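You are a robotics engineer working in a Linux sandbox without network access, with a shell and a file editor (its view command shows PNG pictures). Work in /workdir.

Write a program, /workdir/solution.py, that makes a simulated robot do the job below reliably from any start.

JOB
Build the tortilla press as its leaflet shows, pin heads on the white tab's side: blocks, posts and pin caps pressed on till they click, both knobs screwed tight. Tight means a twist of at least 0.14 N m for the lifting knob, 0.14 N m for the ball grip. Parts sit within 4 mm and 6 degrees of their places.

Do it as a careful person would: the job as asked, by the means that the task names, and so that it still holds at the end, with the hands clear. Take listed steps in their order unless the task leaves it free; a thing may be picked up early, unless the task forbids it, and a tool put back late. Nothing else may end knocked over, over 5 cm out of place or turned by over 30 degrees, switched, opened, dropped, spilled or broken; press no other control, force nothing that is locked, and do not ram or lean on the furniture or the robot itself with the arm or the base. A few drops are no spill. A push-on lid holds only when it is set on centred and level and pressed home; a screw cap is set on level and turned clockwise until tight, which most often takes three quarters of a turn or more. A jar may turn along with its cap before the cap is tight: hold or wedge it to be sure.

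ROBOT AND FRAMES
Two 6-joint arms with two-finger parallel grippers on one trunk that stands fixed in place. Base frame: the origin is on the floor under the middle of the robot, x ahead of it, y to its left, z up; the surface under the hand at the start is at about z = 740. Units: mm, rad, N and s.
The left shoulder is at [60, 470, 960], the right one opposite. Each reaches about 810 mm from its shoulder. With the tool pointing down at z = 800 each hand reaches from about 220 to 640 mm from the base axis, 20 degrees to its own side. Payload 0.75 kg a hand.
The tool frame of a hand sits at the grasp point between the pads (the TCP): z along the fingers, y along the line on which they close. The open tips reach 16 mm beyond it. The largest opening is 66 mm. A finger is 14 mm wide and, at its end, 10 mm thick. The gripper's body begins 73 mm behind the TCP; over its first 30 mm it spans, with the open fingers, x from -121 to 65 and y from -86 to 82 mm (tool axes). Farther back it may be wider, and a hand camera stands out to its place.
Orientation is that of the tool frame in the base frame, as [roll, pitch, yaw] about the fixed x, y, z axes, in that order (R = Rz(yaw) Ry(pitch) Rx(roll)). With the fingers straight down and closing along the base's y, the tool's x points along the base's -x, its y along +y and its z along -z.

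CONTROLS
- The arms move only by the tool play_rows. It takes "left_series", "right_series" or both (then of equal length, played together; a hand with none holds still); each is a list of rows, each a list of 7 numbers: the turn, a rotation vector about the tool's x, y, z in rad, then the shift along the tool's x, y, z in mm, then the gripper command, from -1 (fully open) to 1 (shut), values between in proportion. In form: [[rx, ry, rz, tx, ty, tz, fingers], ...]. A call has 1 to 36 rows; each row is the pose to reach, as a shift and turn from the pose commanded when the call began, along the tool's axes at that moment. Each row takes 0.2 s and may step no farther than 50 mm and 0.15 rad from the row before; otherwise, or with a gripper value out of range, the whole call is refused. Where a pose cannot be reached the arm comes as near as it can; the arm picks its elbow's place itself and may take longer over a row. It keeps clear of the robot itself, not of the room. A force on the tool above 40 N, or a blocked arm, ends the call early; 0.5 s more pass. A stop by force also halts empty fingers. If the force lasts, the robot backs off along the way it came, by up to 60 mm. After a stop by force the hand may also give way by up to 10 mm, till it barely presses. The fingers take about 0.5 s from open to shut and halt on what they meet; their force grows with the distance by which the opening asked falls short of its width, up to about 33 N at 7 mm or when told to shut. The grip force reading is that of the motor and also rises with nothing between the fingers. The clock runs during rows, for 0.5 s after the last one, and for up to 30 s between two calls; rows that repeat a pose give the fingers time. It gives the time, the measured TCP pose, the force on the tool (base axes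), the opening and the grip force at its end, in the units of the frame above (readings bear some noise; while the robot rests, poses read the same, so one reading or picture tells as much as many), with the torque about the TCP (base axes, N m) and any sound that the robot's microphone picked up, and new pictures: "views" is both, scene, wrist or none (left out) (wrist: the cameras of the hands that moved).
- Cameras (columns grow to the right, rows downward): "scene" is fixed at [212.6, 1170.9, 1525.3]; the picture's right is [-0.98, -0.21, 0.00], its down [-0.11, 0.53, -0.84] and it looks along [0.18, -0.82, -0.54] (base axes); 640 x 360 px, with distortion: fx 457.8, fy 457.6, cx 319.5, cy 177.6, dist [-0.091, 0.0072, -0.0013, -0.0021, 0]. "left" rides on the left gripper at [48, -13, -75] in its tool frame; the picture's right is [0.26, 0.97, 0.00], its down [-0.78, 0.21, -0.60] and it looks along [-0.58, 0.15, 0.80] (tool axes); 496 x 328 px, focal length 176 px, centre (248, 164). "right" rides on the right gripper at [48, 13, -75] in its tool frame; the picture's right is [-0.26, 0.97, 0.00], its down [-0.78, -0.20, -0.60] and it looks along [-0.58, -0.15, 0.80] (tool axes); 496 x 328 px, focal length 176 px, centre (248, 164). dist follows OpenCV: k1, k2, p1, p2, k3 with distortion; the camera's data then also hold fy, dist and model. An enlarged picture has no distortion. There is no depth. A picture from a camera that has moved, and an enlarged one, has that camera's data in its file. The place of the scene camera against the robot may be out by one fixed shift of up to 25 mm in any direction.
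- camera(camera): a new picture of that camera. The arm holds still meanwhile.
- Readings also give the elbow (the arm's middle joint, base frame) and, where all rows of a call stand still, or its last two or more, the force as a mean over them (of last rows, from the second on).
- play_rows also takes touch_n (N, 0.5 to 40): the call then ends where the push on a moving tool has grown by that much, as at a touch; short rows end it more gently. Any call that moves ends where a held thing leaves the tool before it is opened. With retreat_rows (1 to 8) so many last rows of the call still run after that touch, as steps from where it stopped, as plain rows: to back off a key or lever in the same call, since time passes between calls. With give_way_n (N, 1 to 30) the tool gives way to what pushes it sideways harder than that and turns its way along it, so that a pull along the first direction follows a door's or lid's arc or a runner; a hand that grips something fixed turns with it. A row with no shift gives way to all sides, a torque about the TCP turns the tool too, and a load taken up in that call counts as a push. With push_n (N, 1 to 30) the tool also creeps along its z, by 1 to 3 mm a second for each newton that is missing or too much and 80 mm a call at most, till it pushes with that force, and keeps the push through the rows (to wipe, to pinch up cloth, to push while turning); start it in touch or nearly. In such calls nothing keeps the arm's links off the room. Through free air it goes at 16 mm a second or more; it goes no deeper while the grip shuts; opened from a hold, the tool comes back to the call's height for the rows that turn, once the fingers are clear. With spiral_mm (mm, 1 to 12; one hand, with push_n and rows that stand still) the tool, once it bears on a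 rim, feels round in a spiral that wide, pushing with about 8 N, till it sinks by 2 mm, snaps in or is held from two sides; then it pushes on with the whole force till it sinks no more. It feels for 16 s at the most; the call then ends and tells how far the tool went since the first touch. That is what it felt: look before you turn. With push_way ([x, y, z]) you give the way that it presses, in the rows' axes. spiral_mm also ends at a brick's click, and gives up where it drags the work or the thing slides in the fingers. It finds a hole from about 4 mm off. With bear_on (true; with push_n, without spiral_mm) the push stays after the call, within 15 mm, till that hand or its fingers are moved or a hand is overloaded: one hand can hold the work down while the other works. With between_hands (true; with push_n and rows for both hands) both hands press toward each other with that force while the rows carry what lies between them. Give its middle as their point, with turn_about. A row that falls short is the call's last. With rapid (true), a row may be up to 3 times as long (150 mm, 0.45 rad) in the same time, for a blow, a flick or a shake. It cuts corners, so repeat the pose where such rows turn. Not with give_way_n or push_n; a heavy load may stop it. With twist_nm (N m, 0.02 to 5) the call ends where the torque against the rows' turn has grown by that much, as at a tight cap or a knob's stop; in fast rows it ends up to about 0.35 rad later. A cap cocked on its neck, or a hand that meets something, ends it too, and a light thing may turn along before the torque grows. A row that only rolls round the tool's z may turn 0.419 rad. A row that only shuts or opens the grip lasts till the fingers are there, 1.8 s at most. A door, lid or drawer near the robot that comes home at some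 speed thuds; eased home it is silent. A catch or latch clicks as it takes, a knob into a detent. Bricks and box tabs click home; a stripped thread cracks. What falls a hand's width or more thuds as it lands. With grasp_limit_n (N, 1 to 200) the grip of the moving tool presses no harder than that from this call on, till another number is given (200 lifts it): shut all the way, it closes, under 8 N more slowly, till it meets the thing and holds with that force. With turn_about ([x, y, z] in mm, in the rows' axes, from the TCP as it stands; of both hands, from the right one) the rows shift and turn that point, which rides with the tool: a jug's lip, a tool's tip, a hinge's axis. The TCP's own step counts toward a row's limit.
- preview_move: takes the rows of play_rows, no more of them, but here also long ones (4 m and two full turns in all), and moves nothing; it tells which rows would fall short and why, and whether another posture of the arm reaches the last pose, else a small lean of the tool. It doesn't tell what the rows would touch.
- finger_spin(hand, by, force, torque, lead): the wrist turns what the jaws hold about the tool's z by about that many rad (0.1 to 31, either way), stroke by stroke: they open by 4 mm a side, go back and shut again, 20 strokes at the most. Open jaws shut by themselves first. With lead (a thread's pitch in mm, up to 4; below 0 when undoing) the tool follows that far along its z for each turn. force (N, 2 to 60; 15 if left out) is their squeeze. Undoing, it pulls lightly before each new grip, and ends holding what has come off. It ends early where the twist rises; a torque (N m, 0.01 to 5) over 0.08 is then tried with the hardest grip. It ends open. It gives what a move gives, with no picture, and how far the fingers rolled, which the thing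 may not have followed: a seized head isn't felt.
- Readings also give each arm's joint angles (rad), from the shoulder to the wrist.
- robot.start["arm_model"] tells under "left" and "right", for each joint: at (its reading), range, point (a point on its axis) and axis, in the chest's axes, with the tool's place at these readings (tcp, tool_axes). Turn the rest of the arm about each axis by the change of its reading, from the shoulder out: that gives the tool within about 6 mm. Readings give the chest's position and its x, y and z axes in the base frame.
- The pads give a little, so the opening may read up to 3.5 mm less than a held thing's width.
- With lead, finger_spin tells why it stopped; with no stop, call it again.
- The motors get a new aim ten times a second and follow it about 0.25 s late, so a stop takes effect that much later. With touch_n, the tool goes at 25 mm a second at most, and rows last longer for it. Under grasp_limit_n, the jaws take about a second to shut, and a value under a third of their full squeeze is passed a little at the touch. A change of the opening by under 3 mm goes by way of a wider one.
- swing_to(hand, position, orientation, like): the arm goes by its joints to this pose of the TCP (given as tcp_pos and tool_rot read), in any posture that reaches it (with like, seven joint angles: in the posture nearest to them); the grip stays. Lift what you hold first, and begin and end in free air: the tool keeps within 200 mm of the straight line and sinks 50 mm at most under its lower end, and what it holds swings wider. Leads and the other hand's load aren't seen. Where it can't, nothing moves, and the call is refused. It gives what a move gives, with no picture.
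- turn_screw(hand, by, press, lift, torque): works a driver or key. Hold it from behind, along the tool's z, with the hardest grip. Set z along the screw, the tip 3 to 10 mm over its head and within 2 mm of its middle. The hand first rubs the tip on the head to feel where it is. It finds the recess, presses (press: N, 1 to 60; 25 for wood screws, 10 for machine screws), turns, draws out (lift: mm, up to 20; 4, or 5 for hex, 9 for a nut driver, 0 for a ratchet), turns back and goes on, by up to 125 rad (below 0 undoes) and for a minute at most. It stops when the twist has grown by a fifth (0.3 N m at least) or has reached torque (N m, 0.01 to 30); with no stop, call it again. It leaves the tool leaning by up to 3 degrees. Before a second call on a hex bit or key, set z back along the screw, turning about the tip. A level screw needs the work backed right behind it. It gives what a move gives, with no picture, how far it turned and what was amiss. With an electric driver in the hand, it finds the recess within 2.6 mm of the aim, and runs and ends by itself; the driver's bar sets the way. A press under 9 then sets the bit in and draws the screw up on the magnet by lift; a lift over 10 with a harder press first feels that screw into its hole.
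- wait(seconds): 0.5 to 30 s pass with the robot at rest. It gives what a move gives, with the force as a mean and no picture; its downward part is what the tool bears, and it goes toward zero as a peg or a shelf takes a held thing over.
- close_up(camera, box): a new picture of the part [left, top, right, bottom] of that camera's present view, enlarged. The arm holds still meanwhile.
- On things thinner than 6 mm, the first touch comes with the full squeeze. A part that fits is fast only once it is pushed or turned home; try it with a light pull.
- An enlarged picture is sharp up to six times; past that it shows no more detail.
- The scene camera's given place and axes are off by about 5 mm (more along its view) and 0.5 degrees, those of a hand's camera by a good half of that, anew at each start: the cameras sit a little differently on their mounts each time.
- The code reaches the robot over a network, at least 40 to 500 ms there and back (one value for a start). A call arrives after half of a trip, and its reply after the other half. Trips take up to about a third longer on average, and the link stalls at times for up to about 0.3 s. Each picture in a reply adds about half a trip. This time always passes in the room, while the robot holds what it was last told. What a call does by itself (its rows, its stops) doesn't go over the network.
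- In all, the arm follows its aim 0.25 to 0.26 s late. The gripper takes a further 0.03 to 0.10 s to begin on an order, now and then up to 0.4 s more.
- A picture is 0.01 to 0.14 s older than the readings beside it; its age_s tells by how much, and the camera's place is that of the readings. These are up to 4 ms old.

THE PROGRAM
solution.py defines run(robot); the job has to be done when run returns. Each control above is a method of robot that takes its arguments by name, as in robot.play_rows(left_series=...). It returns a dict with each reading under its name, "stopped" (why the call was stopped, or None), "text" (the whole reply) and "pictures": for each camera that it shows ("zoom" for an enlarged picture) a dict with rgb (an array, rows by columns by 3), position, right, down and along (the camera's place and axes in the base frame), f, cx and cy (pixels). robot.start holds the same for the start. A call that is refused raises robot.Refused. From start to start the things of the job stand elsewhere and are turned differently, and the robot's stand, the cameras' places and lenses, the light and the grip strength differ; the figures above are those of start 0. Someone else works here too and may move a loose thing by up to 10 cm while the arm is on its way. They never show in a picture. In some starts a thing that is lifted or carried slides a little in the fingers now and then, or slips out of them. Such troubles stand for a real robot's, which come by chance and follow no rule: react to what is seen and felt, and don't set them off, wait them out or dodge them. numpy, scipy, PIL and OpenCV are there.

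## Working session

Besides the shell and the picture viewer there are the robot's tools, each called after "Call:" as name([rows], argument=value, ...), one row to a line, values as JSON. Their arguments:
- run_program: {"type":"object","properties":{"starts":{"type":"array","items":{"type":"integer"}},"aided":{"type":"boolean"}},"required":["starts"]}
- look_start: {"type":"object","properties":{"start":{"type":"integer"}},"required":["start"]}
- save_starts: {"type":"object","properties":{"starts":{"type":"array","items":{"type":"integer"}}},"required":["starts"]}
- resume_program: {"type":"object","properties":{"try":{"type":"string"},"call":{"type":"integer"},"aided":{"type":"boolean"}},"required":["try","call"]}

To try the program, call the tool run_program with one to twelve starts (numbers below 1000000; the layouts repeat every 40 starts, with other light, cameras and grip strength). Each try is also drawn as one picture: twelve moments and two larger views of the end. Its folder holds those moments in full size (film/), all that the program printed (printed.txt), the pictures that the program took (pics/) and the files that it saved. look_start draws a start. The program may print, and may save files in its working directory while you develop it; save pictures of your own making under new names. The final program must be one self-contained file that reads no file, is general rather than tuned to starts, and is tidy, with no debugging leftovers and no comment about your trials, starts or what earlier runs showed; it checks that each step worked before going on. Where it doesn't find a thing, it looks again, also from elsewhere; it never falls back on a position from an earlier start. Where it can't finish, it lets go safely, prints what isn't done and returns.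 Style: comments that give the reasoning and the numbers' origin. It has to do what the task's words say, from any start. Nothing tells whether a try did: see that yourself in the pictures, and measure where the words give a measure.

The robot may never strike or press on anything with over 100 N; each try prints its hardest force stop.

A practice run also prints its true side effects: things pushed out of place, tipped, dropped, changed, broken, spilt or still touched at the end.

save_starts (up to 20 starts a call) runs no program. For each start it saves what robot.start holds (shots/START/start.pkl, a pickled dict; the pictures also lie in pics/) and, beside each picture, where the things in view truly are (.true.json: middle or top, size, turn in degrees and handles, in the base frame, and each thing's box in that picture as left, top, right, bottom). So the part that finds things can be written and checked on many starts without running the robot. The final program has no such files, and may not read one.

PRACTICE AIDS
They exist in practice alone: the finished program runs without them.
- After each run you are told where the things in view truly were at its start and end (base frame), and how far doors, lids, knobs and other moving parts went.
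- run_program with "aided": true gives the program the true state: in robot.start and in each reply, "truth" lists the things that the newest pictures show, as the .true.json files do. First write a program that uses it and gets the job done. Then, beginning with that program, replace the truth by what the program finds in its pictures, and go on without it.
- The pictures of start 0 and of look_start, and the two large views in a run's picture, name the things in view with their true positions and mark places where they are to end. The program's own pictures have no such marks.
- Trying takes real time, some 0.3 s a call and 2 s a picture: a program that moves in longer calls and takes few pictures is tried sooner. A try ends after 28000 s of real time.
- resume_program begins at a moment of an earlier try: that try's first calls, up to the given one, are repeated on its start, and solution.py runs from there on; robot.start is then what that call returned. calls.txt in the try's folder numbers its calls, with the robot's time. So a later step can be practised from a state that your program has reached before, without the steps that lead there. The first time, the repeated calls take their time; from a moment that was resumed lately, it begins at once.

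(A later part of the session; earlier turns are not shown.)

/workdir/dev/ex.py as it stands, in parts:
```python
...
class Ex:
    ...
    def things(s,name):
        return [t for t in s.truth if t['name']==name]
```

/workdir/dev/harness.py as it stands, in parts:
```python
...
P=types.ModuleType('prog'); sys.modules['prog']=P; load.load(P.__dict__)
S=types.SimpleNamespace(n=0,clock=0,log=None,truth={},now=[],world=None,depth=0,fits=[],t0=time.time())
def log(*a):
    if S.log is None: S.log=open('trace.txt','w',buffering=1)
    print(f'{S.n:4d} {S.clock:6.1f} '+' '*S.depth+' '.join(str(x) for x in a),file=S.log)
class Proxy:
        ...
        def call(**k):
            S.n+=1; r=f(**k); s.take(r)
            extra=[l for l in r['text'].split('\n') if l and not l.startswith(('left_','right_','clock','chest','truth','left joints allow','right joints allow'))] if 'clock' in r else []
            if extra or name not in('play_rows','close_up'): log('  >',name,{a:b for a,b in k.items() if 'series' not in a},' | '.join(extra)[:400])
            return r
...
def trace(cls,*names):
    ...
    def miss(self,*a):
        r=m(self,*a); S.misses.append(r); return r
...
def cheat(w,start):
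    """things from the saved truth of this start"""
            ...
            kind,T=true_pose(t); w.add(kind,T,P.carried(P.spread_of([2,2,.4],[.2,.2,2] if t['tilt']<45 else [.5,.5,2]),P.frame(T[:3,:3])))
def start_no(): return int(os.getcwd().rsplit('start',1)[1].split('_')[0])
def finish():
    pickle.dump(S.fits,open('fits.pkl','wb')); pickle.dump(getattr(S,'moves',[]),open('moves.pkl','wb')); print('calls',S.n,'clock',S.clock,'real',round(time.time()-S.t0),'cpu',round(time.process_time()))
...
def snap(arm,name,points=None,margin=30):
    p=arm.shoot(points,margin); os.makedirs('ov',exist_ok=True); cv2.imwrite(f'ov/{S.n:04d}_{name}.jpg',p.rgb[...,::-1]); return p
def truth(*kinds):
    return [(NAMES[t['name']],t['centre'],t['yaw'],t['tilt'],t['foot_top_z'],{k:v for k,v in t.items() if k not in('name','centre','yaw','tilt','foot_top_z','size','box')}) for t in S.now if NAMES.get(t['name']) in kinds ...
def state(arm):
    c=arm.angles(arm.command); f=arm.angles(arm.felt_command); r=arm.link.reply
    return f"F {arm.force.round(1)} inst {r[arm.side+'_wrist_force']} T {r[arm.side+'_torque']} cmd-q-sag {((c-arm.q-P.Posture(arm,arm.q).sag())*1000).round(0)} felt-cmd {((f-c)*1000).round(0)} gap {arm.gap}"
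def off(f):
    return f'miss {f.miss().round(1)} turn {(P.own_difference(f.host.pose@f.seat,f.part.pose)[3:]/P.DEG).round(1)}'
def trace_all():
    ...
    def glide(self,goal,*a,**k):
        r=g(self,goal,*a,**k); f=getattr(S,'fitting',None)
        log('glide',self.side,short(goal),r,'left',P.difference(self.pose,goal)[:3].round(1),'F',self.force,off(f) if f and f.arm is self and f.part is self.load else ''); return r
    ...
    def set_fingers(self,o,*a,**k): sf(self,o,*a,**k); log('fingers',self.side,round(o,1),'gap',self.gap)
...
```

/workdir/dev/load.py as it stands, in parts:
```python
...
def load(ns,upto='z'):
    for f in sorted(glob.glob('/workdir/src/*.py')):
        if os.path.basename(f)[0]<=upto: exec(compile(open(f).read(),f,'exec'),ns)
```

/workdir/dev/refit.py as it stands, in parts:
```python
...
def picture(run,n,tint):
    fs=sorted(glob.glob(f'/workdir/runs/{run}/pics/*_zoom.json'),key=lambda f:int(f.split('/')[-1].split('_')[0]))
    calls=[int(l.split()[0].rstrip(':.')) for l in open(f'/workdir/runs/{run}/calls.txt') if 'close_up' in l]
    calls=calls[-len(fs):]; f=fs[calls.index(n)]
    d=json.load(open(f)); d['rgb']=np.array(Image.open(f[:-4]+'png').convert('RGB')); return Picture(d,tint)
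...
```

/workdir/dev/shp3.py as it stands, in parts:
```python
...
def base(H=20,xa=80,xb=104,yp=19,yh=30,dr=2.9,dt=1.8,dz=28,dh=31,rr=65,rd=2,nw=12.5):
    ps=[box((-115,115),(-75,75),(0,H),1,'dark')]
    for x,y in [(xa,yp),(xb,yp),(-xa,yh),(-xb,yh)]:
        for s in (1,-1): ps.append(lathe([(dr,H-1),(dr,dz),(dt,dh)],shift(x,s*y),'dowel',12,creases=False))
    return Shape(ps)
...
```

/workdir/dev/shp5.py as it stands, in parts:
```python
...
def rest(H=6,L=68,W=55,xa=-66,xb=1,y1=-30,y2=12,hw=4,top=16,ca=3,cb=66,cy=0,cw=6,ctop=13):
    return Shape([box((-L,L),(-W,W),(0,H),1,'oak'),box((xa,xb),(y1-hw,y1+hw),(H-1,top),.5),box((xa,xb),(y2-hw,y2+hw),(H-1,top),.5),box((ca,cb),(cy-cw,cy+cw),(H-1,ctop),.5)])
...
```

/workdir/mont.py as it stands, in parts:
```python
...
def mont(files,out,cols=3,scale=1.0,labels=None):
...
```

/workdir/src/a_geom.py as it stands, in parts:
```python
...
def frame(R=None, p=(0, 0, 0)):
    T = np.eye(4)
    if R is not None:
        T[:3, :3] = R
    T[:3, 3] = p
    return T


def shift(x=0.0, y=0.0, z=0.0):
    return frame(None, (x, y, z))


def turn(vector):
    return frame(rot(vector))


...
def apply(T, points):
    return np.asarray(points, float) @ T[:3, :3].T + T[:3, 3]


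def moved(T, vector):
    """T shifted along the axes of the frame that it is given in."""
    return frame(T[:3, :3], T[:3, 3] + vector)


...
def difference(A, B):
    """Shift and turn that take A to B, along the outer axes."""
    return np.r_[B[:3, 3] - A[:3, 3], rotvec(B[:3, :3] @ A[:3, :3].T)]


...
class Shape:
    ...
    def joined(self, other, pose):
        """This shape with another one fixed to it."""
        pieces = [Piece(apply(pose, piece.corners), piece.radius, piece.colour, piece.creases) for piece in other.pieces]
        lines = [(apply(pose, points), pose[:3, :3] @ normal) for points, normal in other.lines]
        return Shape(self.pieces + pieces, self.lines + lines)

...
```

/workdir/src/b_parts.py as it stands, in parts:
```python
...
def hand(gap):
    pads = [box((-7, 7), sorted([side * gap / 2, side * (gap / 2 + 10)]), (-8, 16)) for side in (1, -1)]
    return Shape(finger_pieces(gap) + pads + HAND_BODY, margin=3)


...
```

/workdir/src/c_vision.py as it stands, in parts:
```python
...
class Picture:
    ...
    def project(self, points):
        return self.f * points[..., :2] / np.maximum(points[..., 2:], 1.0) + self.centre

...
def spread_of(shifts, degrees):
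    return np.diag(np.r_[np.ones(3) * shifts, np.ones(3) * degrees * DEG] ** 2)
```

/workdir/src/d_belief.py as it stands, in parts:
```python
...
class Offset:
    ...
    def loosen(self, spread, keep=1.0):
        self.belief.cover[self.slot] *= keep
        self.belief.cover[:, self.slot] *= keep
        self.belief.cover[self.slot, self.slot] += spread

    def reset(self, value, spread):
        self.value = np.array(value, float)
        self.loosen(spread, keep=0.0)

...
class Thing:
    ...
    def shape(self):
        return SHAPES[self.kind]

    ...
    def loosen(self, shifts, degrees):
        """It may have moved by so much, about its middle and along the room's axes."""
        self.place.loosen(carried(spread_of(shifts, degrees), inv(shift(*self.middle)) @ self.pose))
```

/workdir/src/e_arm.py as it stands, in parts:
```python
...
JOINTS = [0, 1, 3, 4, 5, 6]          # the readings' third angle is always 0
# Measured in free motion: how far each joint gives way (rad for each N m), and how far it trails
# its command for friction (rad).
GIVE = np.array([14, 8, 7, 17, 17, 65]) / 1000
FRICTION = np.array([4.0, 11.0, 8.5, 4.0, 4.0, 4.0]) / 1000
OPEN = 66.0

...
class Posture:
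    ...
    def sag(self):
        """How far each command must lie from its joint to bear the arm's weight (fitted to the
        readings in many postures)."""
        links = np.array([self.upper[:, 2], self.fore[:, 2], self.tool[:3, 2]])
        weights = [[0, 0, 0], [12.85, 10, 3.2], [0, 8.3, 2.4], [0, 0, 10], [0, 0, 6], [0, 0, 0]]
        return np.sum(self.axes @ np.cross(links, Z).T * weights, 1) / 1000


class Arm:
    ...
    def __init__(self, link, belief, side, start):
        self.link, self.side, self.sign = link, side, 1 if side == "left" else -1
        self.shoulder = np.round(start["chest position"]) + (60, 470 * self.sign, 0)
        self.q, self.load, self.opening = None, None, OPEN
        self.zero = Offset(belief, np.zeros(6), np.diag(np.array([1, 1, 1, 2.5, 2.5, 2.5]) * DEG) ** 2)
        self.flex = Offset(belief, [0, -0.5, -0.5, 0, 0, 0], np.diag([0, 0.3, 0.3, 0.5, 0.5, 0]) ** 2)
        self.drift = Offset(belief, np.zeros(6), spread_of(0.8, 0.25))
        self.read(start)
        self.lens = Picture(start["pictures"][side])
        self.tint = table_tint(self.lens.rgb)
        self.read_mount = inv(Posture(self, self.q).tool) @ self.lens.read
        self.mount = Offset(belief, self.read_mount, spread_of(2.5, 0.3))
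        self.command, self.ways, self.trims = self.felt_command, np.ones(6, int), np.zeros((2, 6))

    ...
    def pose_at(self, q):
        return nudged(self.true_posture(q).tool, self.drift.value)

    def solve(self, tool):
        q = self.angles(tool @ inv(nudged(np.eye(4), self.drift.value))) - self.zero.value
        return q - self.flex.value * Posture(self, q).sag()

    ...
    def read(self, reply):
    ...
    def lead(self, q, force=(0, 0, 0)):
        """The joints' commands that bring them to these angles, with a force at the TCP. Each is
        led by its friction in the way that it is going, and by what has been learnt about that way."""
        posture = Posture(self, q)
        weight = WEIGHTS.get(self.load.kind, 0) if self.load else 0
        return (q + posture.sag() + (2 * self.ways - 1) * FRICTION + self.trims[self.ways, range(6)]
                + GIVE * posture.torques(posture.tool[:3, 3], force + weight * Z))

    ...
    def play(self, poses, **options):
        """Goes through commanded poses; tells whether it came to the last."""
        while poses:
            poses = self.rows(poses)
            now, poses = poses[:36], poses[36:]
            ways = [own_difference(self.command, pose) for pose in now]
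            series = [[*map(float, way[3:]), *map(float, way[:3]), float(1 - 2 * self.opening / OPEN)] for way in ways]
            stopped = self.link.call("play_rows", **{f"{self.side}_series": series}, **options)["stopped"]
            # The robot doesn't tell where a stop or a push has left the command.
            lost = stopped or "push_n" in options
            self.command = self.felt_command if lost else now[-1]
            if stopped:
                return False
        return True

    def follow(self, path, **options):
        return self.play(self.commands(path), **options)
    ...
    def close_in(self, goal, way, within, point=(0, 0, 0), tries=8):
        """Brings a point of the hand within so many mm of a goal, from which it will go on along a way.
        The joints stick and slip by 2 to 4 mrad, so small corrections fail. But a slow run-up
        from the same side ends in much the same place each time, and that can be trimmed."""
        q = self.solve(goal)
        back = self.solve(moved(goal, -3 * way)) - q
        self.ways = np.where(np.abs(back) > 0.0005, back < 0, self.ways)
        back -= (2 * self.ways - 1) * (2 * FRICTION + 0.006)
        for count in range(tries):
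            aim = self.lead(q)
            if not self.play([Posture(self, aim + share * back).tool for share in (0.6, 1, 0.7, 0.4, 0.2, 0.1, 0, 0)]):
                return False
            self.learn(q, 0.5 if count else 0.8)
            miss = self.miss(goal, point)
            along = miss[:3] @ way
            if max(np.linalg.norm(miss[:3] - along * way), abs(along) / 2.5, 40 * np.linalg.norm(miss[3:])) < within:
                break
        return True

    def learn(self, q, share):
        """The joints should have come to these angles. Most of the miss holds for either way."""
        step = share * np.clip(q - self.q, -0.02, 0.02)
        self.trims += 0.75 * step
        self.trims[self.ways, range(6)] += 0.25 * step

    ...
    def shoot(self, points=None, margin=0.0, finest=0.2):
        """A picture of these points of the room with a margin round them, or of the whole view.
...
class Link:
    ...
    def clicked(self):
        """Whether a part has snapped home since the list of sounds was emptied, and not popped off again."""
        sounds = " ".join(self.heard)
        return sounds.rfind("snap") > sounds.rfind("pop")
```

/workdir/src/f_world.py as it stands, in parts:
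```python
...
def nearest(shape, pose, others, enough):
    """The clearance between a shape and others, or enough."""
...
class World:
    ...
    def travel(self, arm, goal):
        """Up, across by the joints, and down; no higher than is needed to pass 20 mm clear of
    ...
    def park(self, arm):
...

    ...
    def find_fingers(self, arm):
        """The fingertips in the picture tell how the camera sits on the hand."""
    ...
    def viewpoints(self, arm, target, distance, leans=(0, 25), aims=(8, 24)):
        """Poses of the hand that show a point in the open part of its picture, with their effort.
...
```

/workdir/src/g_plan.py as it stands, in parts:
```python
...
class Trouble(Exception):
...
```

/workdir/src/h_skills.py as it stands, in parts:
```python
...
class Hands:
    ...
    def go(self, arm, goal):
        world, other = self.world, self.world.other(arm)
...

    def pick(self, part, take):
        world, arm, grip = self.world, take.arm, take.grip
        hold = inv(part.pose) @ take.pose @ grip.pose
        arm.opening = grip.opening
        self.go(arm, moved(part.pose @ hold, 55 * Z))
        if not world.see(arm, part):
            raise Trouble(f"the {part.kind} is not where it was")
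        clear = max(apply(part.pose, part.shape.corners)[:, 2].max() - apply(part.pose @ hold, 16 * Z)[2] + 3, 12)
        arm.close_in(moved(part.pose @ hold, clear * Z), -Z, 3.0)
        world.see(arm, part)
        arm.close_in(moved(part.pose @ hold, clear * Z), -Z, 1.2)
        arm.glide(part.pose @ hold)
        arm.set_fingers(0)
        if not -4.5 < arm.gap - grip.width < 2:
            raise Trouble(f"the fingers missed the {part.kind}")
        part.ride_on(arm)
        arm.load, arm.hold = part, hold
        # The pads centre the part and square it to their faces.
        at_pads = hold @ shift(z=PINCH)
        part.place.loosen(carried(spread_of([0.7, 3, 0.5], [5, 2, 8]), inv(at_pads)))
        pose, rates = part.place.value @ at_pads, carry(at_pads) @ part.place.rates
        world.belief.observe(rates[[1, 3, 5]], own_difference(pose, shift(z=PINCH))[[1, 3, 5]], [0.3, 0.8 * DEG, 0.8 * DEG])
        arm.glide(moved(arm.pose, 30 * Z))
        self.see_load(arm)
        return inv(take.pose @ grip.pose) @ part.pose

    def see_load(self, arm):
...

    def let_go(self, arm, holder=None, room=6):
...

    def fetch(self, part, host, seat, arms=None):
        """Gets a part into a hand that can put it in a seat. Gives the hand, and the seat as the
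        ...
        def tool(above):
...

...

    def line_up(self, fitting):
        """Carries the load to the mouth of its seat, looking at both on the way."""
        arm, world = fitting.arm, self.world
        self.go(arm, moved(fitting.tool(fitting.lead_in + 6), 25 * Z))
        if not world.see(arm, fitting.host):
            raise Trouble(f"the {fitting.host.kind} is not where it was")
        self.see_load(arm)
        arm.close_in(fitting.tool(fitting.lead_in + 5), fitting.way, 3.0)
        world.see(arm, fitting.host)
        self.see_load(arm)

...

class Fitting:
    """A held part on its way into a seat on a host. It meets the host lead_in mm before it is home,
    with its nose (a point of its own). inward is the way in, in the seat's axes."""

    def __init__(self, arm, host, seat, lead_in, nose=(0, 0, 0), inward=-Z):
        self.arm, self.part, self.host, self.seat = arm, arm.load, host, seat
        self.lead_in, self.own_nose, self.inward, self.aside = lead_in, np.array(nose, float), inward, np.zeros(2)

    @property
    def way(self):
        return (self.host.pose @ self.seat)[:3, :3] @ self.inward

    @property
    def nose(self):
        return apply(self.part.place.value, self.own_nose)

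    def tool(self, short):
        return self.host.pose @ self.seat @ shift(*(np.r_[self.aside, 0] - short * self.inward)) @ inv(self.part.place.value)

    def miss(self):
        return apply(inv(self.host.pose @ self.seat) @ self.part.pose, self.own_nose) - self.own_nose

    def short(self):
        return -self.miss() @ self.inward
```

```bash
cd /workdir && cat > dev/t2.py <<'E'
import sys; sys.path.insert(0,'/workdir/dev')
from harness import *
from prog import *
np.set_printoptions(precision=1)
for n in range(0,8):
    st=pickle.load(open(f'/workdir/shots/{n}/start.pkl','rb'))
    class R: start=st; Refused=Exception
    w=World(R())
    print(n,*[((a.q-np.array(st[a.side+'_joint angles'])[JOINTS])*1000,a.read_mount[:3,3]) for a in w.arms])
E
python3 dev/t2.py
```

```text
0 (array([-0.5, -1.6,  1.3, -0.3, -1.7, -0.2]), array([ 47.7, -12.6, -74.9])) (array([ 0.5, -0.6,  0.7, -0.6, -2.2,  1.8]), array([ 48.7,  12.6, -74.8]))
1 (array([ 0.3, -0.1, -1.3, -1.3,  0.5, -0.5]), array([ 47.5, -12.6, -75. ])) (array([ 0.2, -0.2,  1.1, -0.6, -1.6,  1.4]), array([ 48.6,  12.5, -74.6]))
2 (array([ 0. ,  0.6, -0.8, -1. ,  0.2, -0.7]), array([ 48. , -13.2, -74.8])) (array([ 0.6,  0.1, -0.2, -1. ,  1.4,  1.9]), array([ 48.5,  13.1, -74.4]))
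3 (array([ 0.8,  0.6,  0.7, -0.9, -0.2,  1.2]), array([ 47.6, -13.1, -74.9])) (array([-1.2, -0.3,  0.6, -0.4, -1. ,  1.2]), array([ 48.9,  13.2, -74.6]))
4 (array([-1. ,  0.4, -0.4,  0.7,  0.4,  0.4]), array([ 48.5, -12.3, -74.8])) (array([ 0.2, -0.3, -0.5, -0.2,  0.5,  0.7]), array([ 48. ,  12.3, -74.4]))
5 (array([ 0.4,  0.3,  0.7, -0. , -0.4,  0.8]), array([ 47.7, -12.3, -75.2])) (array([ 0.3, -0.2, -1.2, -1.4,  0.1,  1.7]), array([ 48.5,  12.3, -74.6]))
6 (array([-0.2, -0.2,  0.4,  0.6, -0.3,  1.2]), array([ 47.8, -13.3, -75. ])) (array([-0.6, -0.3,  0.9,  0.3, -2.6, -0.9]), array([ 48.5,  13.3, -74.6]))
7 (array([ 0.1, -0.1, -1.3, -2. , -1. ,  2.4]), array([ 47.5, -12.3, -74.8])) (array([ 0.7, -0.8,  1.8, -1.5, -1.1,  2.1]), array([ 48.5,  12.6, -74.5]))
```

```bash
cd /workdir && cat > dev/t3.py <<'E'
import sys; sys.path.insert(0,'/workdir/dev')
from harness import *
from prog import *
np.set_printoptions(precision=1)
class A: sign=1; shoulder=np.array([60,470,960.])
for r,a,b in (('019_start18',204,209),('020_start18',249,256)):
  for m in pickle.load(open(f'runs/{r}/moves.pkl','rb')):
    if a<m['n']<b:
        c=m['cmd'][-1]; p=Posture(A,m['q']); felt=m['q']+p.sag()-m['strain']
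        print(m['n'],'cmd',(c*1000)%100,'q',(m['q']*1000)%100,'felt-cmd',(felt-c)*1000)
E
python3 dev/t3.py
```

```text
205 cmd [17.5 28.7 75.9 28.9  7.1 61.7] q [26.1 35.6 93.9 20.6 95.  76.4] felt-cmd [ 6.8  4.9  7.5 -9.6 -9.5 10.8]
206 cmd [14.  28.9 75.9 31.1  8.4 57.3] q [20.7 36.6 91.7 32.7 97.3 62.3] felt-cmd [10.5  4.7  5.1  0.5 -8.1  1.3]
207 cmd [14.6 28.5 77.  26.5  8.1 61.6] q [22.6 32.3 92.6 18.2  2.3 75.1] felt-cmd [ 5.8  1.4  5.1 -9.5 -2.9 10.9]
208 cmd [14.2 30.3 77.6 29.1  5.3 59.5] q [18.1 33.7 90.4 28.2  4.5 63.8] felt-cmd [ 3.5  1.7  2.5 -2.1  1.2  0.4]
250 cmd [73.2 42.1 20.  74.3 54.6 16.6] q [72.4 53.5 42.1 81.  56.3 16.8] felt-cmd [ 1.2 -1.7  9.5  0.4 -3.  -5.7]
251 cmd [73.5 48.3  7.  75.4 58.  13.5] q [72.8 62.2 18.3 79.2 63.1 19. ] felt-cmd [ 3.2  2.5 -0.7 -0.1  6.3  7. ]
252 cmd [73.5 47.8 10.7 77.  56.8 10.5] q [75.9 62.8 30.3 75.6 57.7 21.8] felt-cmd [ 7.7 -3.2 16.5 -7.5 -3.9  8.2]
253 cmd [71.9 47.   8.5 80.4 58.2  6.1] q [70.2 62.2 16.1 90.2 62.1  5.2] felt-cmd [ 4.2  4.  -5.1  5.   4.9 -1.8]
254 cmd [73.2 46.4 13.3 76.5 57.4 10. ] q [72.1 62.6 36.2 79.4 53.5 15.5] felt-cmd [ 7.6 -1.9 12.6 -3.1 -8.2  3. ]
255 cmd [73.5 45.7  8.1 77.9 60.9  8.7] q [72.2 55.8 26.9 84.7 64.9 12.3] felt-cmd [9.  1.2 7.3 0.4 1.8 0.7]
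```

```bash
cd /workdir && cat > solution.py <<'E'
import sys; sys.path.insert(0,'/workdir/dev')
from harness import *
from prog import *
def run(robot):
    w=S.world=World(Proxy(robot)); arm,R=w.arms; w.park(R)
    T=frame(DOWN,(450,250,880))
    for name in ('plain','roll','turn'):
        w.travel(arm,moved(T,-30*X)); arm.play([moved(arm.command,30*X)]*2); C=arm.command; P0=None
        if name=='turn': arm.play([C@turn(.05*Y)]*2); C=arm.command
        out=[]
        for k in range(22):
            c=moved(C,.3*k*X) if name!='turn' else C@turn(.001*k*Y)
            if name=='roll': arm.play([c@turn(.05*Z),c,c,c,c])
            else: arm.play([c]*4)
            p=Posture(arm,arm.q).tool
            if P0 is None: P0=p; F0=arm.felt_command
            out.append([*difference(P0,p)[[0,2,4]]*[1,1,1000],*difference(F0,arm.felt_command)[[0,4]]*[1,1000]])
        log(name); [log(n,' '.join(f'{v:.1f}' for v in col)) for n,col in zip(('x','z','ry','felt x','felt ry'),np.array(out).T)]
E
```

```text
(no output)
```

Call:
run_program(starts=[1], aided=true)

```text
start 1: the program ran to its end; ended at 105 s after 74 calls; force stops 0; side effects: none; picture: runs/023_start1/film.png
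truly, at the start (base frame, mm): press base middle [401.0, 105.0, 756.0], turned -91.0 degrees; pressing disc middle [520.0, 375.0, 751.0], turned -91.0 degrees; top plate middle [347.0, 388.0, 759.0], turned -86.0 degrees; press lever middle [541.0, 111.0, 756.0], turned -104.0 degrees; long pin middle [529.0, -60.0, 758.0], turned 90.0 degrees; short pin middle [518.0, -94.0, 758.0], turned 90.0 degrees; hinge block middle [669.0, -144.0, 753.0], turned -136.0 degrees; hinge block middle [383.0, -176.0, 753.0], turned -19.0 degrees; lever post middle [411.0, -67.0, 773.0], turned 36.0 degrees; lever post middle [320.0, -92.0, 773.0], turned 16.0 degrees; pin cap middle [525.0, -127.0, 757.0], turned 90.0 degrees; pin cap middle [525.0, -161.0, 757.0], turned 90.0 degrees; lifting knob middle [387.0, -126.0, 750.0], turned 28.0 degrees; ball grip middle [532.0, -211.0, 759.0], turned -7.0 degrees; pin rest middle [525.0, -110.0, 748.0], turned -90.0 degrees; tortilla press leaflet middle [776.0, 173.0, 873.0], turned -87.0 degrees
truly, at the end (base frame, mm): press base middle [401.0, 105.0, 756.0], turned -91.0 degrees; pressing disc middle [520.0, 375.0, 751.0], turned -91.0 degrees; top plate middle [347.0, 388.0, 759.0], turned -86.0 degrees; press lever middle [541.0, 111.0, 756.0], turned -104.0 degrees; long pin middle [529.0, -60.0, 758.0], turned 90.0 degrees; short pin middle [518.0, -94.0, 758.0], turned 90.0 degrees; hinge block middle [669.0, -144.0, 753.0], turned -136.0 degrees; hinge block middle [383.0, -176.0, 753.0], turned -19.0 degrees; lever post middle [411.0, -67.0, 773.0], turned 36.0 degrees; lever post middle [320.0, -92.0, 773.0], turned 16.0 degrees; pin cap middle [525.0, -127.0, 757.0], turned 90.0 degrees; pin cap middle [525.0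, -161.0, 757.0], turned 90.0 degrees; lifting knob middle [387.0, -126.0, 750.0], turned 28.0 degrees; ball grip middle [532.0, -211.0, 759.0], turned -7.0 degrees; tortilla press leaflet middle [776.0, 173.0, 873.0], turned -87.0 degrees; mill paddle middle [485.0, 580.0, 786.0], turned 120.0 degrees
```

```bash
cd /workdir && cut -c12- runs/023_start1/trace.txt | grep -v truth
```

```text
 plain
 x 0.0 0.5 0.8 1.7 2.0 2.2 2.3 2.6 2.8 2.9 4.1 4.4 4.6 4.5 4.8 5.3 5.4 6.2 6.5 6.6 7.0 7.2
 z 0.0 0.6 0.4 0.2 0.4 0.4 0.3 0.4 0.4 0.5 0.3 0.4 0.5 0.4 0.4 -0.1 0.0 0.5 0.6 0.6 0.6 0.7
 ry 0.0 0.0 0.0 -0.0 -0.0 0.0 0.0 -2.0 -2.0 -2.0 -0.0 0.0 -0.0 0.0 0.0 -0.0 -0.0 -0.0 -0.0 -0.0 -0.0 -0.0
 felt x 0.0 0.4 0.5 2.1 2.0 1.4 1.4 2.6 2.4 2.5 3.8 4.6 4.0 3.9 4.4 5.1 5.1 6.1 6.2 5.6 6.8 6.5
 felt ry 0.0 -1.0 1.5 -0.3 -1.3 1.9 1.7 -1.6 -1.2 -0.2 0.6 -0.0 2.2 0.1 0.7 -0.4 -0.1 0.1 0.2 0.3 0.2 0.9
 roll
 x 0.0 -0.1 0.1 1.2 1.4 1.7 2.0 2.1 2.3 2.6 2.8 3.1 3.6 4.0 3.9 4.2 4.7 4.8 5.8 5.6 5.9 6.1
 z 0.0 -0.2 -1.1 -1.2 -0.9 -0.9 -0.9 -1.4 -1.3 -1.1 -0.8 -0.7 -0.6 -0.4 -0.8 -0.8 -1.1 -1.2 -0.3 -0.6 -0.6 -0.5
 ry 0.0 0.0 -0.0 -1.0 -1.0 -3.0 -3.0 0.0 0.0 -1.0 -1.0 -1.0 -3.0 -5.0 0.0 -1.0 -1.0 -1.0 -5.0 -1.0 -3.0 -3.0
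 felt x 0.0 0.4 1.5 2.0 2.4 1.8 2.7 2.5 2.4 2.8 4.9 3.4 4.6 4.7 6.3 5.6 5.0 5.2 6.3 6.1 7.0 6.6
 felt ry 0.0 -8.1 -5.0 -7.6 -9.0 -8.9 -8.5 -1.8 -3.4 -5.6 -11.2 -6.9 -7.0 -8.2 -11.3 -5.9 -5.4 -7.4 -6.8 -8.1 -8.8 -7.5
 turn
 x 0.0 0.3 0.4 0.5 0.3 0.4 0.5 0.6 0.6 0.7 0.7 -0.8 -0.6 -0.5 -0.4 -0.7 -0.5 -0.3 0.0 0.2 0.3 -0.3
 z 0.0 0.2 0.2 0.2 0.2 0.2 0.2 0.2 0.2 0.2 0.2 -0.3 -0.3 -0.3 -0.3 -0.8 -0.7 -0.6 -0.5 -0.5 -0.5 -0.4
 ry 0.0 -0.0 -1.0 -0.0 0.0 -0.0 -0.0 2.0 2.0 2.0 2.0 14.0 14.0 14.0 14.0 18.0 18.0 18.0 18.0 18.0 18.0 21.0
 felt x 0.0 0.0 0.6 -0.9 -1.1 -1.3 -1.3 -0.7 -0.9 -0.9 -0.7 -0.6 -0.4 -1.3 -1.0 -1.1 -0.8 -0.9 -0.7 -0.3 -0.5 -1.4
 felt ry 0.0 1.1 -1.6 0.9 1.0 2.9 4.6 3.3 3.7 4.1 2.4 9.4 8.8 11.3 10.7 18.1 18.7 18.4 18.6 18.0 19.0 21.4
```

```bash
cd /workdir && cat > solution.py <<'E'
import sys; sys.path.insert(0,'/workdir/dev')
from harness import *
from prog import *
def run(robot):
    np.set_printoptions(precision=1)
    w=S.world=World(Proxy(robot)); arm,R=w.arms; w.park(R)
    q=np.array([0.87, 0.97, 0.83, -0.7, 0.85, 1.12]); T=arm.pose_at(q); w.travel(arm,T)
    sag=Posture(arm,q).sag(); F=np.array([3,7+500*abs(sag[1]),9,4,4,4])/1000
    back=arm.solve(moved(T,3*Z))-q; s=np.where(back<0,1,-1); aim=q+sag*1.2+s*F
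    for name,shares in (('A',(0.6,1,0.7,0.4,0.2,0.1,0,0)),('long',(0.6,1,0.7,0.4,0.2,0.1,0,0,0,0,0,0,0,0))):
      for n in range(7):
        arm.play([Posture(arm,aim+x*(back-s*(2*F+.01))).tool for x in shares])
        r=w.link.reply; a=np.array(r['left_joint angles'])[JOINTS]; b=arm.q; st=arm.strain; arm.shoot()
        log(name,'joints',(a-q)*1000,'pose',(b-a)*1000,'cam',(arm.q-a)*1000,'felt',(a+sag-st-aim)*1000)
E
```

```text
(no output)
```

Call:
run_program(starts=[1], aided=true)

```text
start 1: the program ran to its end; ended at 45 s after 30 calls; force stops 0; side effects: none; picture: runs/024_start1/film.png
truly, at the start (base frame, mm): press base middle [401.0, 105.0, 756.0], turned -91.0 degrees; pressing disc middle [520.0, 375.0, 751.0], turned -91.0 degrees; top plate middle [347.0, 388.0, 759.0], turned -86.0 degrees; press lever middle [541.0, 111.0, 756.0], turned -104.0 degrees; long pin middle [529.0, -60.0, 758.0], turned 90.0 degrees; short pin middle [518.0, -94.0, 758.0], turned 90.0 degrees; hinge block middle [669.0, -144.0, 753.0], turned -136.0 degrees; hinge block middle [383.0, -176.0, 753.0], turned -19.0 degrees; lever post middle [411.0, -67.0, 773.0], turned 36.0 degrees; lever post middle [320.0, -92.0, 773.0], turned 16.0 degrees; pin cap middle [525.0, -127.0, 757.0], turned 90.0 degrees; pin cap middle [525.0, -161.0, 757.0], turned 90.0 degrees; lifting knob middle [387.0, -126.0, 750.0], turned 28.0 degrees; ball grip middle [532.0, -211.0, 759.0], turned -7.0 degrees; pin rest middle [525.0, -110.0, 748.0], turned -90.0 degrees; tortilla press leaflet middle [776.0, 173.0, 873.0], turned -87.0 degrees
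truly, at the end (base frame, mm): press base middle [401.0, 105.0, 756.0], turned -91.0 degrees; pressing disc middle [520.0, 375.0, 751.0], turned -91.0 degrees; top plate middle [347.0, 388.0, 759.0], turned -86.0 degrees; press lever middle [541.0, 111.0, 756.0], turned -104.0 degrees; long pin middle [529.0, -60.0, 758.0], turned 90.0 degrees; short pin middle [518.0, -94.0, 758.0], turned 90.0 degrees; hinge block middle [669.0, -144.0, 753.0], turned -136.0 degrees; hinge block middle [383.0, -176.0, 753.0], turned -19.0 degrees; lever post middle [411.0, -67.0, 773.0], turned 36.0 degrees; lever post middle [320.0, -92.0, 773.0], turned 16.0 degrees; pin cap middle [525.0, -127.0, 757.0], turned 90.0 degrees; pin cap middle [525.0, -161.0, 757.0], turned 90.0 degrees; lifting knob middle [387.0, -126.0, 750.0], turned 28.0 degrees; ball grip middle [532.0, -211.0, 759.0], turned -7.0 degrees; pin rest middle [525.0, -110.0, 748.0], turned -90.0 degrees; tortilla press leaflet middle [776.0, 173.0, 873.0], turned -87.0 degrees
```

```bash
cd /workdir && cut -c12- runs/024_start1/trace.txt | grep -v truth
```

```text
 A joints [  3.  -1.   8. -10.  -5.   7.] pose [-1.3 -0.1 -1.2 -0.4 -0.3 -0.2] cam [-0.8  1.4 -2.3 -2.5  2.5  1. ] felt [ 0.6 -1.6  8.5 -6.3 -4.7  0.4]
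 A joints [ 1.  6.  3. -2. -5.  1.] pose [-0.5 -0.8  0.5 -0.7 -1.   0.6] cam [-0.4  2.5 -4.1 -1.7  3.1 -0.1] felt [ 7.8  4.7 -4.9  3.7  3.4 -4.4]
 A joints [-1.  2.  3. -7. -5.  4.] pose [ 1.8  0.7 -1.2 -3.4  1.6  4.3] cam [ 0.7  2.2 -3.6 -1.6  2.7  0.3] felt [ 1.4  0.6  0.1 -1.4 -3.5  2.1]
 A joints [ -1.   0.  10. -10. -10.  14.] pose [ 0.4 -1.1  1.8 -1.8 -1.7  2.2] cam [ 0.5  1.6 -0.7 -2.9  1.4  1.2] felt [-8.2 -8.2  7.2 -4.6 -9.6 10.6]
 A joints [ 1.  9.  1. -2.  0.  1.] pose [-0.5 -1.3  1.6 -0.9 -1.4  1.5] cam [-0.2  1.7 -0.5 -2.4  0.6  2.1] felt [ 2.5  3.6 -2.3  1.2  1.9 -5.6]
 A joints [ 1.  0.  4. -5. -5.  4.] pose [-0.2  1.  -1.8 -0.8  1.1  2.1] cam [-0.4  2.7 -3.1 -1.4  1.8  0.5] felt [ 0.3 -3.   2.5 -1.5 -4.7 -4.9]
 A joints [ 1. -1. 10. -5. -7.  6.] pose [-0.8  0.4 -1.7 -1.8 -0.3  0.4] cam [-1.2  3.4 -6.  -1.9  2.4 -0.5] felt [-1.8 -1.1 10.3 -1.5 -6.9 -0.3]
 long joints [-1.  6. -1. -2.  0.  4.] pose [ 0.6  0.1  0.7 -1.1 -0.7  2.9] cam [ 0.2  1.7 -1.  -1.8  1.2  2.4] felt [ 3.   4.4 -8.7  4.   5.5  0.9]
 long joints [1. 4. 3. 0. 0. 1.] pose [-0.5 -0.   0.9 -1.1 -2.6  1.3] cam [-0.1  1.9 -1.7 -2.5  1.2  1.1] felt [ 4.   3.4 -4.3  5.3  8.  -2. ]
 long joints [ -1.  -5.  16.  -9. -12.  11.] pose [ 1.2 -0.9  3.7 -0.8 -1.1  3.1] cam [ 0.9  2.3 -0.7 -1.4  2.1  1.7] felt [ 0.2 -6.5 12.2 -3.1 -6.6  8.8]
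 long joints [ 1.  6.  3. -3. -4.  4.] pose [-0.5 -0.1 -0.2 -1.5  0.6  3.8] cam [-0.6  2.  -3.  -1.2  2.9  1.4] felt [ 3.8  5.4 -2.   0.7 -2.8 -2.2]
 long joints [-1.  6. -3. -3. -4.  1.] pose [ 0.8  0.4 -2.6  1.1  2.8 -0.8] cam [ 0.6  1.2 -2.1 -2.1  3.   0.8] felt [-0.2  2.5 -4.3  2.4 -3.8 -1.2]
 long joints [-1.  0.  8. -7. -7.  6.] pose [ 0.8  1.6 -5.2  2.2  4.3 -0.7] cam [ 0.5  2.1 -3.4 -1.2  2.7  0.5] felt [ 0.2 -0.7  5.5 -1.  -2.2  4.1]
 long joints [ -1.  -1.  11. -10.  -9.   9.] pose [ 1.2  0.1 -1.7  1.1  1.3 -0.2] cam [ 1.3  1.8 -2.4 -1.9  2.2  1.7] felt [ 2.2 -1.2 10.7 -6.  -8.9  2.9]
```

```bash
cd /workdir && cat > dev/t4.py <<'E'
import sys; sys.path.insert(0,'/workdir/dev')
from refit import *
ims=[]
for run in ('016_start18','016_start14'):
  F=[r for r in pickle.load(open(f'runs/{run}/fits.pkl','rb')) if r['kind']=='base' and r['found']]
  for r in (F[1],F[4]):
    pic=picture(run,*r['pics'][0][:2])
    # rectify the deck
    g=np.stack(np.meshgrid(np.arange(-120,120,.4),np.arange(85,-105,-.4)),-1); pts=np.concatenate([g,np.full(g.shape[:2]+(1,),20.)],-1)
    px=pic.project(apply(r['pose'],pts)).astype(np.float32); im=cv2.remap(pic.rgb,px,None,cv2.INTER_CUBIC); im=np.clip(im*1.6,0,255).astype(np.uint8)
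    for a in np.arange(0,6.28,.15): cv2.circle(im,(int((120+66*np.cos(a))/.4),int((85-66*np.sin(a))/.4)),1,(0,255,0),-1)
    for x in (-13,13): cv2.circle(im,(int((120+x)/.4),int((85+71)/.4)),1,(0,255,0),-1)
    ims.append(im)
mont(ims,'v/m.png',2,1.0)
E
python3 dev/t4.py
```

```text
(no output)
```

View /workdir/v/m.png

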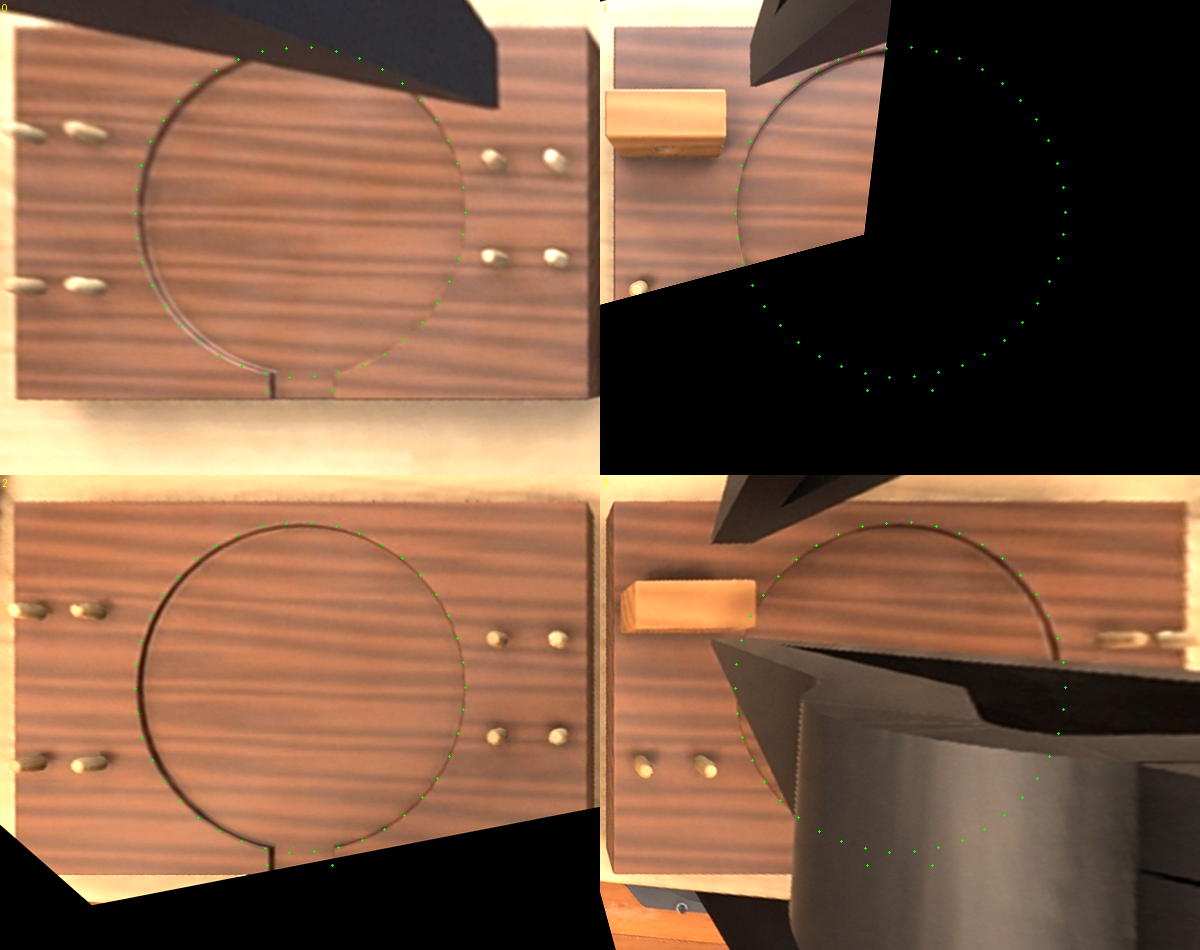

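```bash
cd /workdir && python3 - <<'E'
p='src/e_arm.py'; s=open(p).read()
s=s.replace('''# Measured in free motion: how far each joint gives way (rad for each N m), and how far it trails
# its command for friction (rad).
GIVE = np.array([14, 8, 7, 17, 17, 65]) / 1000
FRICTION = np.array([4.0, 11.0, 8.5, 4.0, 4.0, 4.0]) / 1000
''','''# Measured in free motion: how far each joint gives way (rad for each N m).
GIVE = np.array([14, 8, 7, 17, 17, 65]) / 1000
''')
s=s.replace('''        weights = [[0, 0, 0], [12.85, 10, 3.2], [0, 8.3, 2.4], [0, 0, 10], [0, 0, 6], [0, 0, 0]]
        return np.sum(self.axes @ np.cross(links, Z).T * weights, 1) / 1000
''','''        weights = [[0, 0, 0], [15.5, 12, 3.8], [0, 9.5, 2.4], [0, 0, 7], [0, 0, 6], [0, 0, 0]]
        return np.sum(self.axes @ np.cross(links, Z).T * weights, 1) / 1000

    def friction(self):
        """How far each joint trails its command as it moves; the shoulder does so more under load."""
        return np.array([3, 7.7 + 340 * abs(self.sag()[1]), 7.5, 3, 3.5, 3]) / 1000
''')
s=s.replace("[0, -0.5, -0.5, 0, 0, 0], np.diag([0, 0.3, 0.3, 0.5, 0.5, 0])","[0, -0.42, -0.44, 0, 0, 0], np.diag([0, 0.25, 0.27, 0.6, 0.5, 0])")
s=s.replace("(2 * self.ways - 1) * FRICTION + self.trims","(2 * self.ways - 1) * posture.friction() + self.trims")
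s=s.replace("(2 * FRICTION + 0.006)","(2 * Posture(self, q).friction() + 0.009)")
s=s.replace("self.learn(q, 0.5 if count else 0.8)","self.learn(q, 0.35 if count else 0.7)")
s=s.replace('''            stopped = self.link.call("play_rows", **{f"{self.side}_series": series}, **options)["stopped"]
            # The robot doesn't tell where a stop or a push has left the command.
            lost = stopped or "push_n" in options
            self.command = self.felt_command if lost else now[-1]
''','''            stopped = self.link.call("play_rows", **{f"{self.side}_series": series}, **options)["stopped"]
            # After a stop the robot takes the measured pose for its command.
            self.command = Posture(self, self.q).tool if stopped else now[-1]
''')
s=s.replace('''                return False
        return True

    def follow(''','''                return False
        return True

    def follow(''')
open(p,'w').write(s)

p='src/h_skills.py'; s=open(p).read()
s=s.replace('''        if not world.see(arm, part):
            raise Trouble(f"the {part.kind} is not where it was")
        clear = max(apply(part.pose, part.shape.corners)[:, 2].max() - apply(part.pose @ hold, 16 * Z)[2] + 3, 12)
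''','''        if part.holder:
            world.see(arm, part.holder)
        if not world.see(arm, part):
            raise Trouble(f"the {part.kind} is not where it was")
        clear = max(apply(part.pose, part.shape.corners)[:, 2].max() - apply(part.pose @ hold, 16 * Z)[2] + 7, 15)
''')
a=s.index('    def line_up('); 
s=s[:a]+'''    def look_at(self, fitting):
        self.world.see(fitting.arm, fitting.host)
        self.see_load(fitting.arm)

    def line_up(self, fitting, above=25):
        """Carries the load to the mouth of its seat, looking at both on the way."""
        self.go(fitting.arm, moved(fitting.tool(fitting.lead_in + 8), above * Z))
        self.look_at(fitting)
        fitting.arm.close_in(fitting.tool(fitting.lead_in + 8), fitting.way, 2.5)
        self.look_at(fitting)

    def enter(self, fitting, depth, play=(1.2, 1.2)):
        """Tries the mouth till the load goes some mm in. It fits within play mm to either side of
        a place that is known to about 1 mm. Each miss makes the places round it less likely."""
        arm, start = fitting.arm, fitting.aside
        places = np.array(list(itertools.product(np.arange(-3.5, 3.6, 0.5), repeat=2)))

        def fits(place):
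            return np.exp(-0.5 * (((places - place) / play) ** 2).sum(1))

        odds = 1 / (1 + (places ** 2).sum(1) / 3) ** 2.5
        for _ in range(12):
            fitting.aside = start + max(places, key=lambda place: odds @ fits(place))
            arm.close_in(fitting.tool(fitting.lead_in + 3), fitting.way, 0.9, fitting.nose, tries=4)
            for more in (0, 1):
                arm.glide(fitting.tool(fitting.lead_in - depth - more), 20)
                if fitting.short() < fitting.lead_in - depth / 2:
                    break
            tried = fitting.miss()[:2] - start
            self.see_load(arm)
            if fitting.short() < fitting.lead_in - depth / 2:
                fitting.aside = (fitting.aside + start + tried) / 2
                return
            odds *= 1 - 0.85 * fits(tried)
            arm.glide(fitting.tool(fitting.lead_in + 5))
            self.look_at(fitting)
        raise Trouble(f"the {arm.load.kind} doesn't go in")

    def leave(self, fitting, room=6):
        """Lets go of a part in its seat, and looks at it from above."""
        arm, world = fitting.arm, self.world
        self.let_go(arm, fitting.host, room)
        arm.glide(moved(arm.pose, 50 * Z))
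        fitting.part.loosen(1, 1.5)
        fitting.host.loosen([1, 1, 0.1], [0.1, 0.1, 0.5])
        world.see(arm, fitting.host)
        return world.see(arm, fitting.part)


'''+s[s.index('class Fitting:'):]
open(p,'w').write(s)
p='dev/harness.py'; s=open(p).read()
s=s.replace("""def start_no()""","""    rest=w.all('rest')[0]
    for t in w.all('cap')+w.all('long pin')+w.all('short pin'):
        v=P.inv(rest.pose)@t.pose; x=v[0,3]
        pose={'cap':P.shift(17 if x<34 else 51,-7.5,17),'long pin':P.shift(-51,-33,18),'short pin':P.shift(-17,-33,18)}[t.kind]@P.ACROSS
        t.holder=rest; t.place.reset(pose,P.spread_of([.7,.7,1.5],[1.5,1,.1]))
def start_no()""")
open(p,'w').write(s)
E
cat > solution.py <<'E'
import sys; sys.path.insert(0,'/workdir/dev')
from harness import *
from prog import *
def run(robot):
    trace_all(); trace(Hands,'leave')
    w=S.world=World(Proxy(robot)); cheat(w,start_no()); H=Hands(w); base=w.all('base')[0]; rest=w.all('rest')[0]; L,R=w.arms
    for k in PIN_LENGTH: GRIPS[k]=[g for g in GRIPS[k] if g.pose[2,0]<0]
    for a in w.arms: w.park(a)
    for a in w.arms[::-1]:
        H.go(a,w.viewpoints(a,np.array([400,100*a.sign,750]),260)[0][1]); w.find_fingers(a); w.see(a,base)
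    def loose(kind): return min([t for t in w.all(kind) if t.holder in (None,rest)],key=lambda t:np.linalg.norm(t.middle-base.middle))
    def leave(f,room=6): H.leave(f,room); log('END',f.part.kind,off(f),truth(f.part.kind,'base')); snap(f.arm,'end')
    def upright(kind,seat):
        arm,seat=H.fetch(loose(kind),base,seat); f=Fitting(arm,base,seat,DOWEL); H.line_up(f); w.link.heard=[]; H.enter(f,6)
        for short in (0,-2,-4,-7):
            arm.glide(f.tool(short),20)
            if w.link.clicked(): break
        leave(f); base.shape=base.shape.joined(f.part.shape,seat); w.things.remove(f.part)
    def disc():
        arm,seat=H.fetch(loose('disc'),base,shift(z=17)); f=Fitting(arm,base,seat,3); H.line_up(f)
        arm.close_in(f.tool(7),f.way,.9,f.nose,tries=4); arm.glide(f.tool(-1),20); H.see_load(arm); log(off(f))
        path=[]
        for a in np.arange(0,2.01*np.pi,np.pi/4):
            f.aside=2.2*np.array([np.cos(a),np.sin(a)]); path.append(arm.solve(f.tool(-1.5)))
        f.aside=np.zeros(2); arm.follow(path+[arm.solve(f.tool(-1))]*2); H.see_load(arm); log(off(f)); leave(f)
    def plate():
        arm,seat=H.fetch(loose('plate'),base,shift(.5,0,22)); f=Fitting(arm,base,seat,24,(-92,0,0))
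        f.aside=np.array([-14.,0]); H.line_up(f,45); f.aside=np.array([-1.5,0]); H.enter(f,10,(3,1)); f.aside[0]=-.5
        arm.glide(f.tool(-1),20); H.see_load(arm); log(off(f)); leave(f)
    def pin(kind,seat):
        n=PIN_LENGTH[kind]; part=loose(kind)
        arm,seat2=H.fetch(part,base,seat@shift(z=-5)); seat2=seat2@shift(z=5)
        f=Fitting(arm,base,seat2,n,(0,0,n),Z); H.line_up(f); H.enter(f,8,(2,2))
        for s in (n-22,n-40,14,4):
            arm.glide(f.tool(s),20); H.see_load(arm); log(off(f),truth(kind))
        hold=inv(part.place.value); H.let_go(arm,base,2); home=base.pose@seat2
        arm.glide(home@shift(z=-26)@hold); arm.set_fingers(0)
        back=next(b for b in np.arange(25,5,-.5) if nearest(hand(0),home@shift(z=-b)@hold,[(part.shape,home)],5)<=0); log('back',back)
        for s in (0,-2,-4):
            arm.glide(home@shift(z=-back-s)@hold,20); part.loosen(2,1); w.see(arm,base); w.see(arm,part); log(s,off(f),truth(kind,'base'))
            if f.short()<.7: break
        snap(arm,'pushed'); arm.glide(home@shift(z=-26)@hold); arm.glide(moved(arm.pose,50*Z)); w.see(arm,base); w.see(arm,part); log('END',kind,off(f),truth(kind,'base'))
    def screw(kind,host,stud):
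        GRIPS[kind]=GRIPS[kind][:1]; host=w.all(host)[0]
        arm,seat=H.fetch(loose(kind),host,shift(*stud)); f=Fitting(arm,host,seat,11); H.line_up(f); snap(arm,'lined'); H.enter(f,5)
        for s in (3,0,-3):
            arm.glide(f.tool(s),20); H.see_load(arm); log(off(f),truth(kind))
            if f.short()>s+1.5: break
        for k in range(4):
            r=w.link.call('finger_spin',hand=arm.side,by=12,force=15,torque=.22,lead=1.0); arm.command=arm.felt_command; arm.opening=arm.gap
            H.see_load(arm); log(off(f),state(arm),truth(kind,'base',host.kind))
            if 'twist' in r['text']: break
        leave(f)
    def lever():
        arm,seat=H.fetch(loose('lever'),base,shift(-10.5,0,60.3)); f=Fitting(arm,base,seat,25,(LEVER_HOLE,0,0)); H.line_up(f); H.enter(f,10,(3,1)); f.aside[0]=0
        arm.glide(f.tool(-1),20); H.see_load(arm); log(off(f)); leave(f)
    def cap(seat,pinkind):
        part=loose('cap'); pin=w.all(pinkind)[0]
        arm,seat2=H.fetch(part,base,seat@shift(z=3)); seat2=seat2@shift(z=-3)
        f=Fitting(arm,base,seat2,9,(0,0,0),-Z); H.line_up(f); w.see(arm,pin); snap(arm,'lined'); f.aside=np.array([0,.8]); w.link.heard=[]
        arm.close_in(f.tool(12),f.way,.8,f.nose,tries=5); H.look_at(f); log(off(f))
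        for s in (7,4,1,-2):
            arm.glide(f.tool(s),20); H.see_load(arm); log(off(f),truth('cap',pinkind))
            if w.link.clicked(): break
        leave(f,2)
    steps=[(upright,'block',shift(-92,30,20)),(upright,'block',shift(-92,-30,20)),(upright,'post',shift(92,19,20)),(upright,'post',shift(92,-19,20)),
      (disc,),(plate,),(pin,'long pin',shift(-92,-38,32)@ACROSS),(screw,'knob','plate',PLATE_STUD),(lever,),(pin,'short pin',shift(92,-27,70)@ACROSS),
      (cap,shift(-92,39,32)@ACROSS,'long pin'),(cap,shift(92,28,70)@ACROSS,'short pin'),(screw,'ball','lever',LEVER_STUD)]
    for f,*a in steps:
        try: log('#### step',f.__name__); f(*a)
        except Exception:
            traceback.print_exc()
            if any(a.load for a in w.arms) or f is upright: break
    finish()
E
```

```text
(no output)
```

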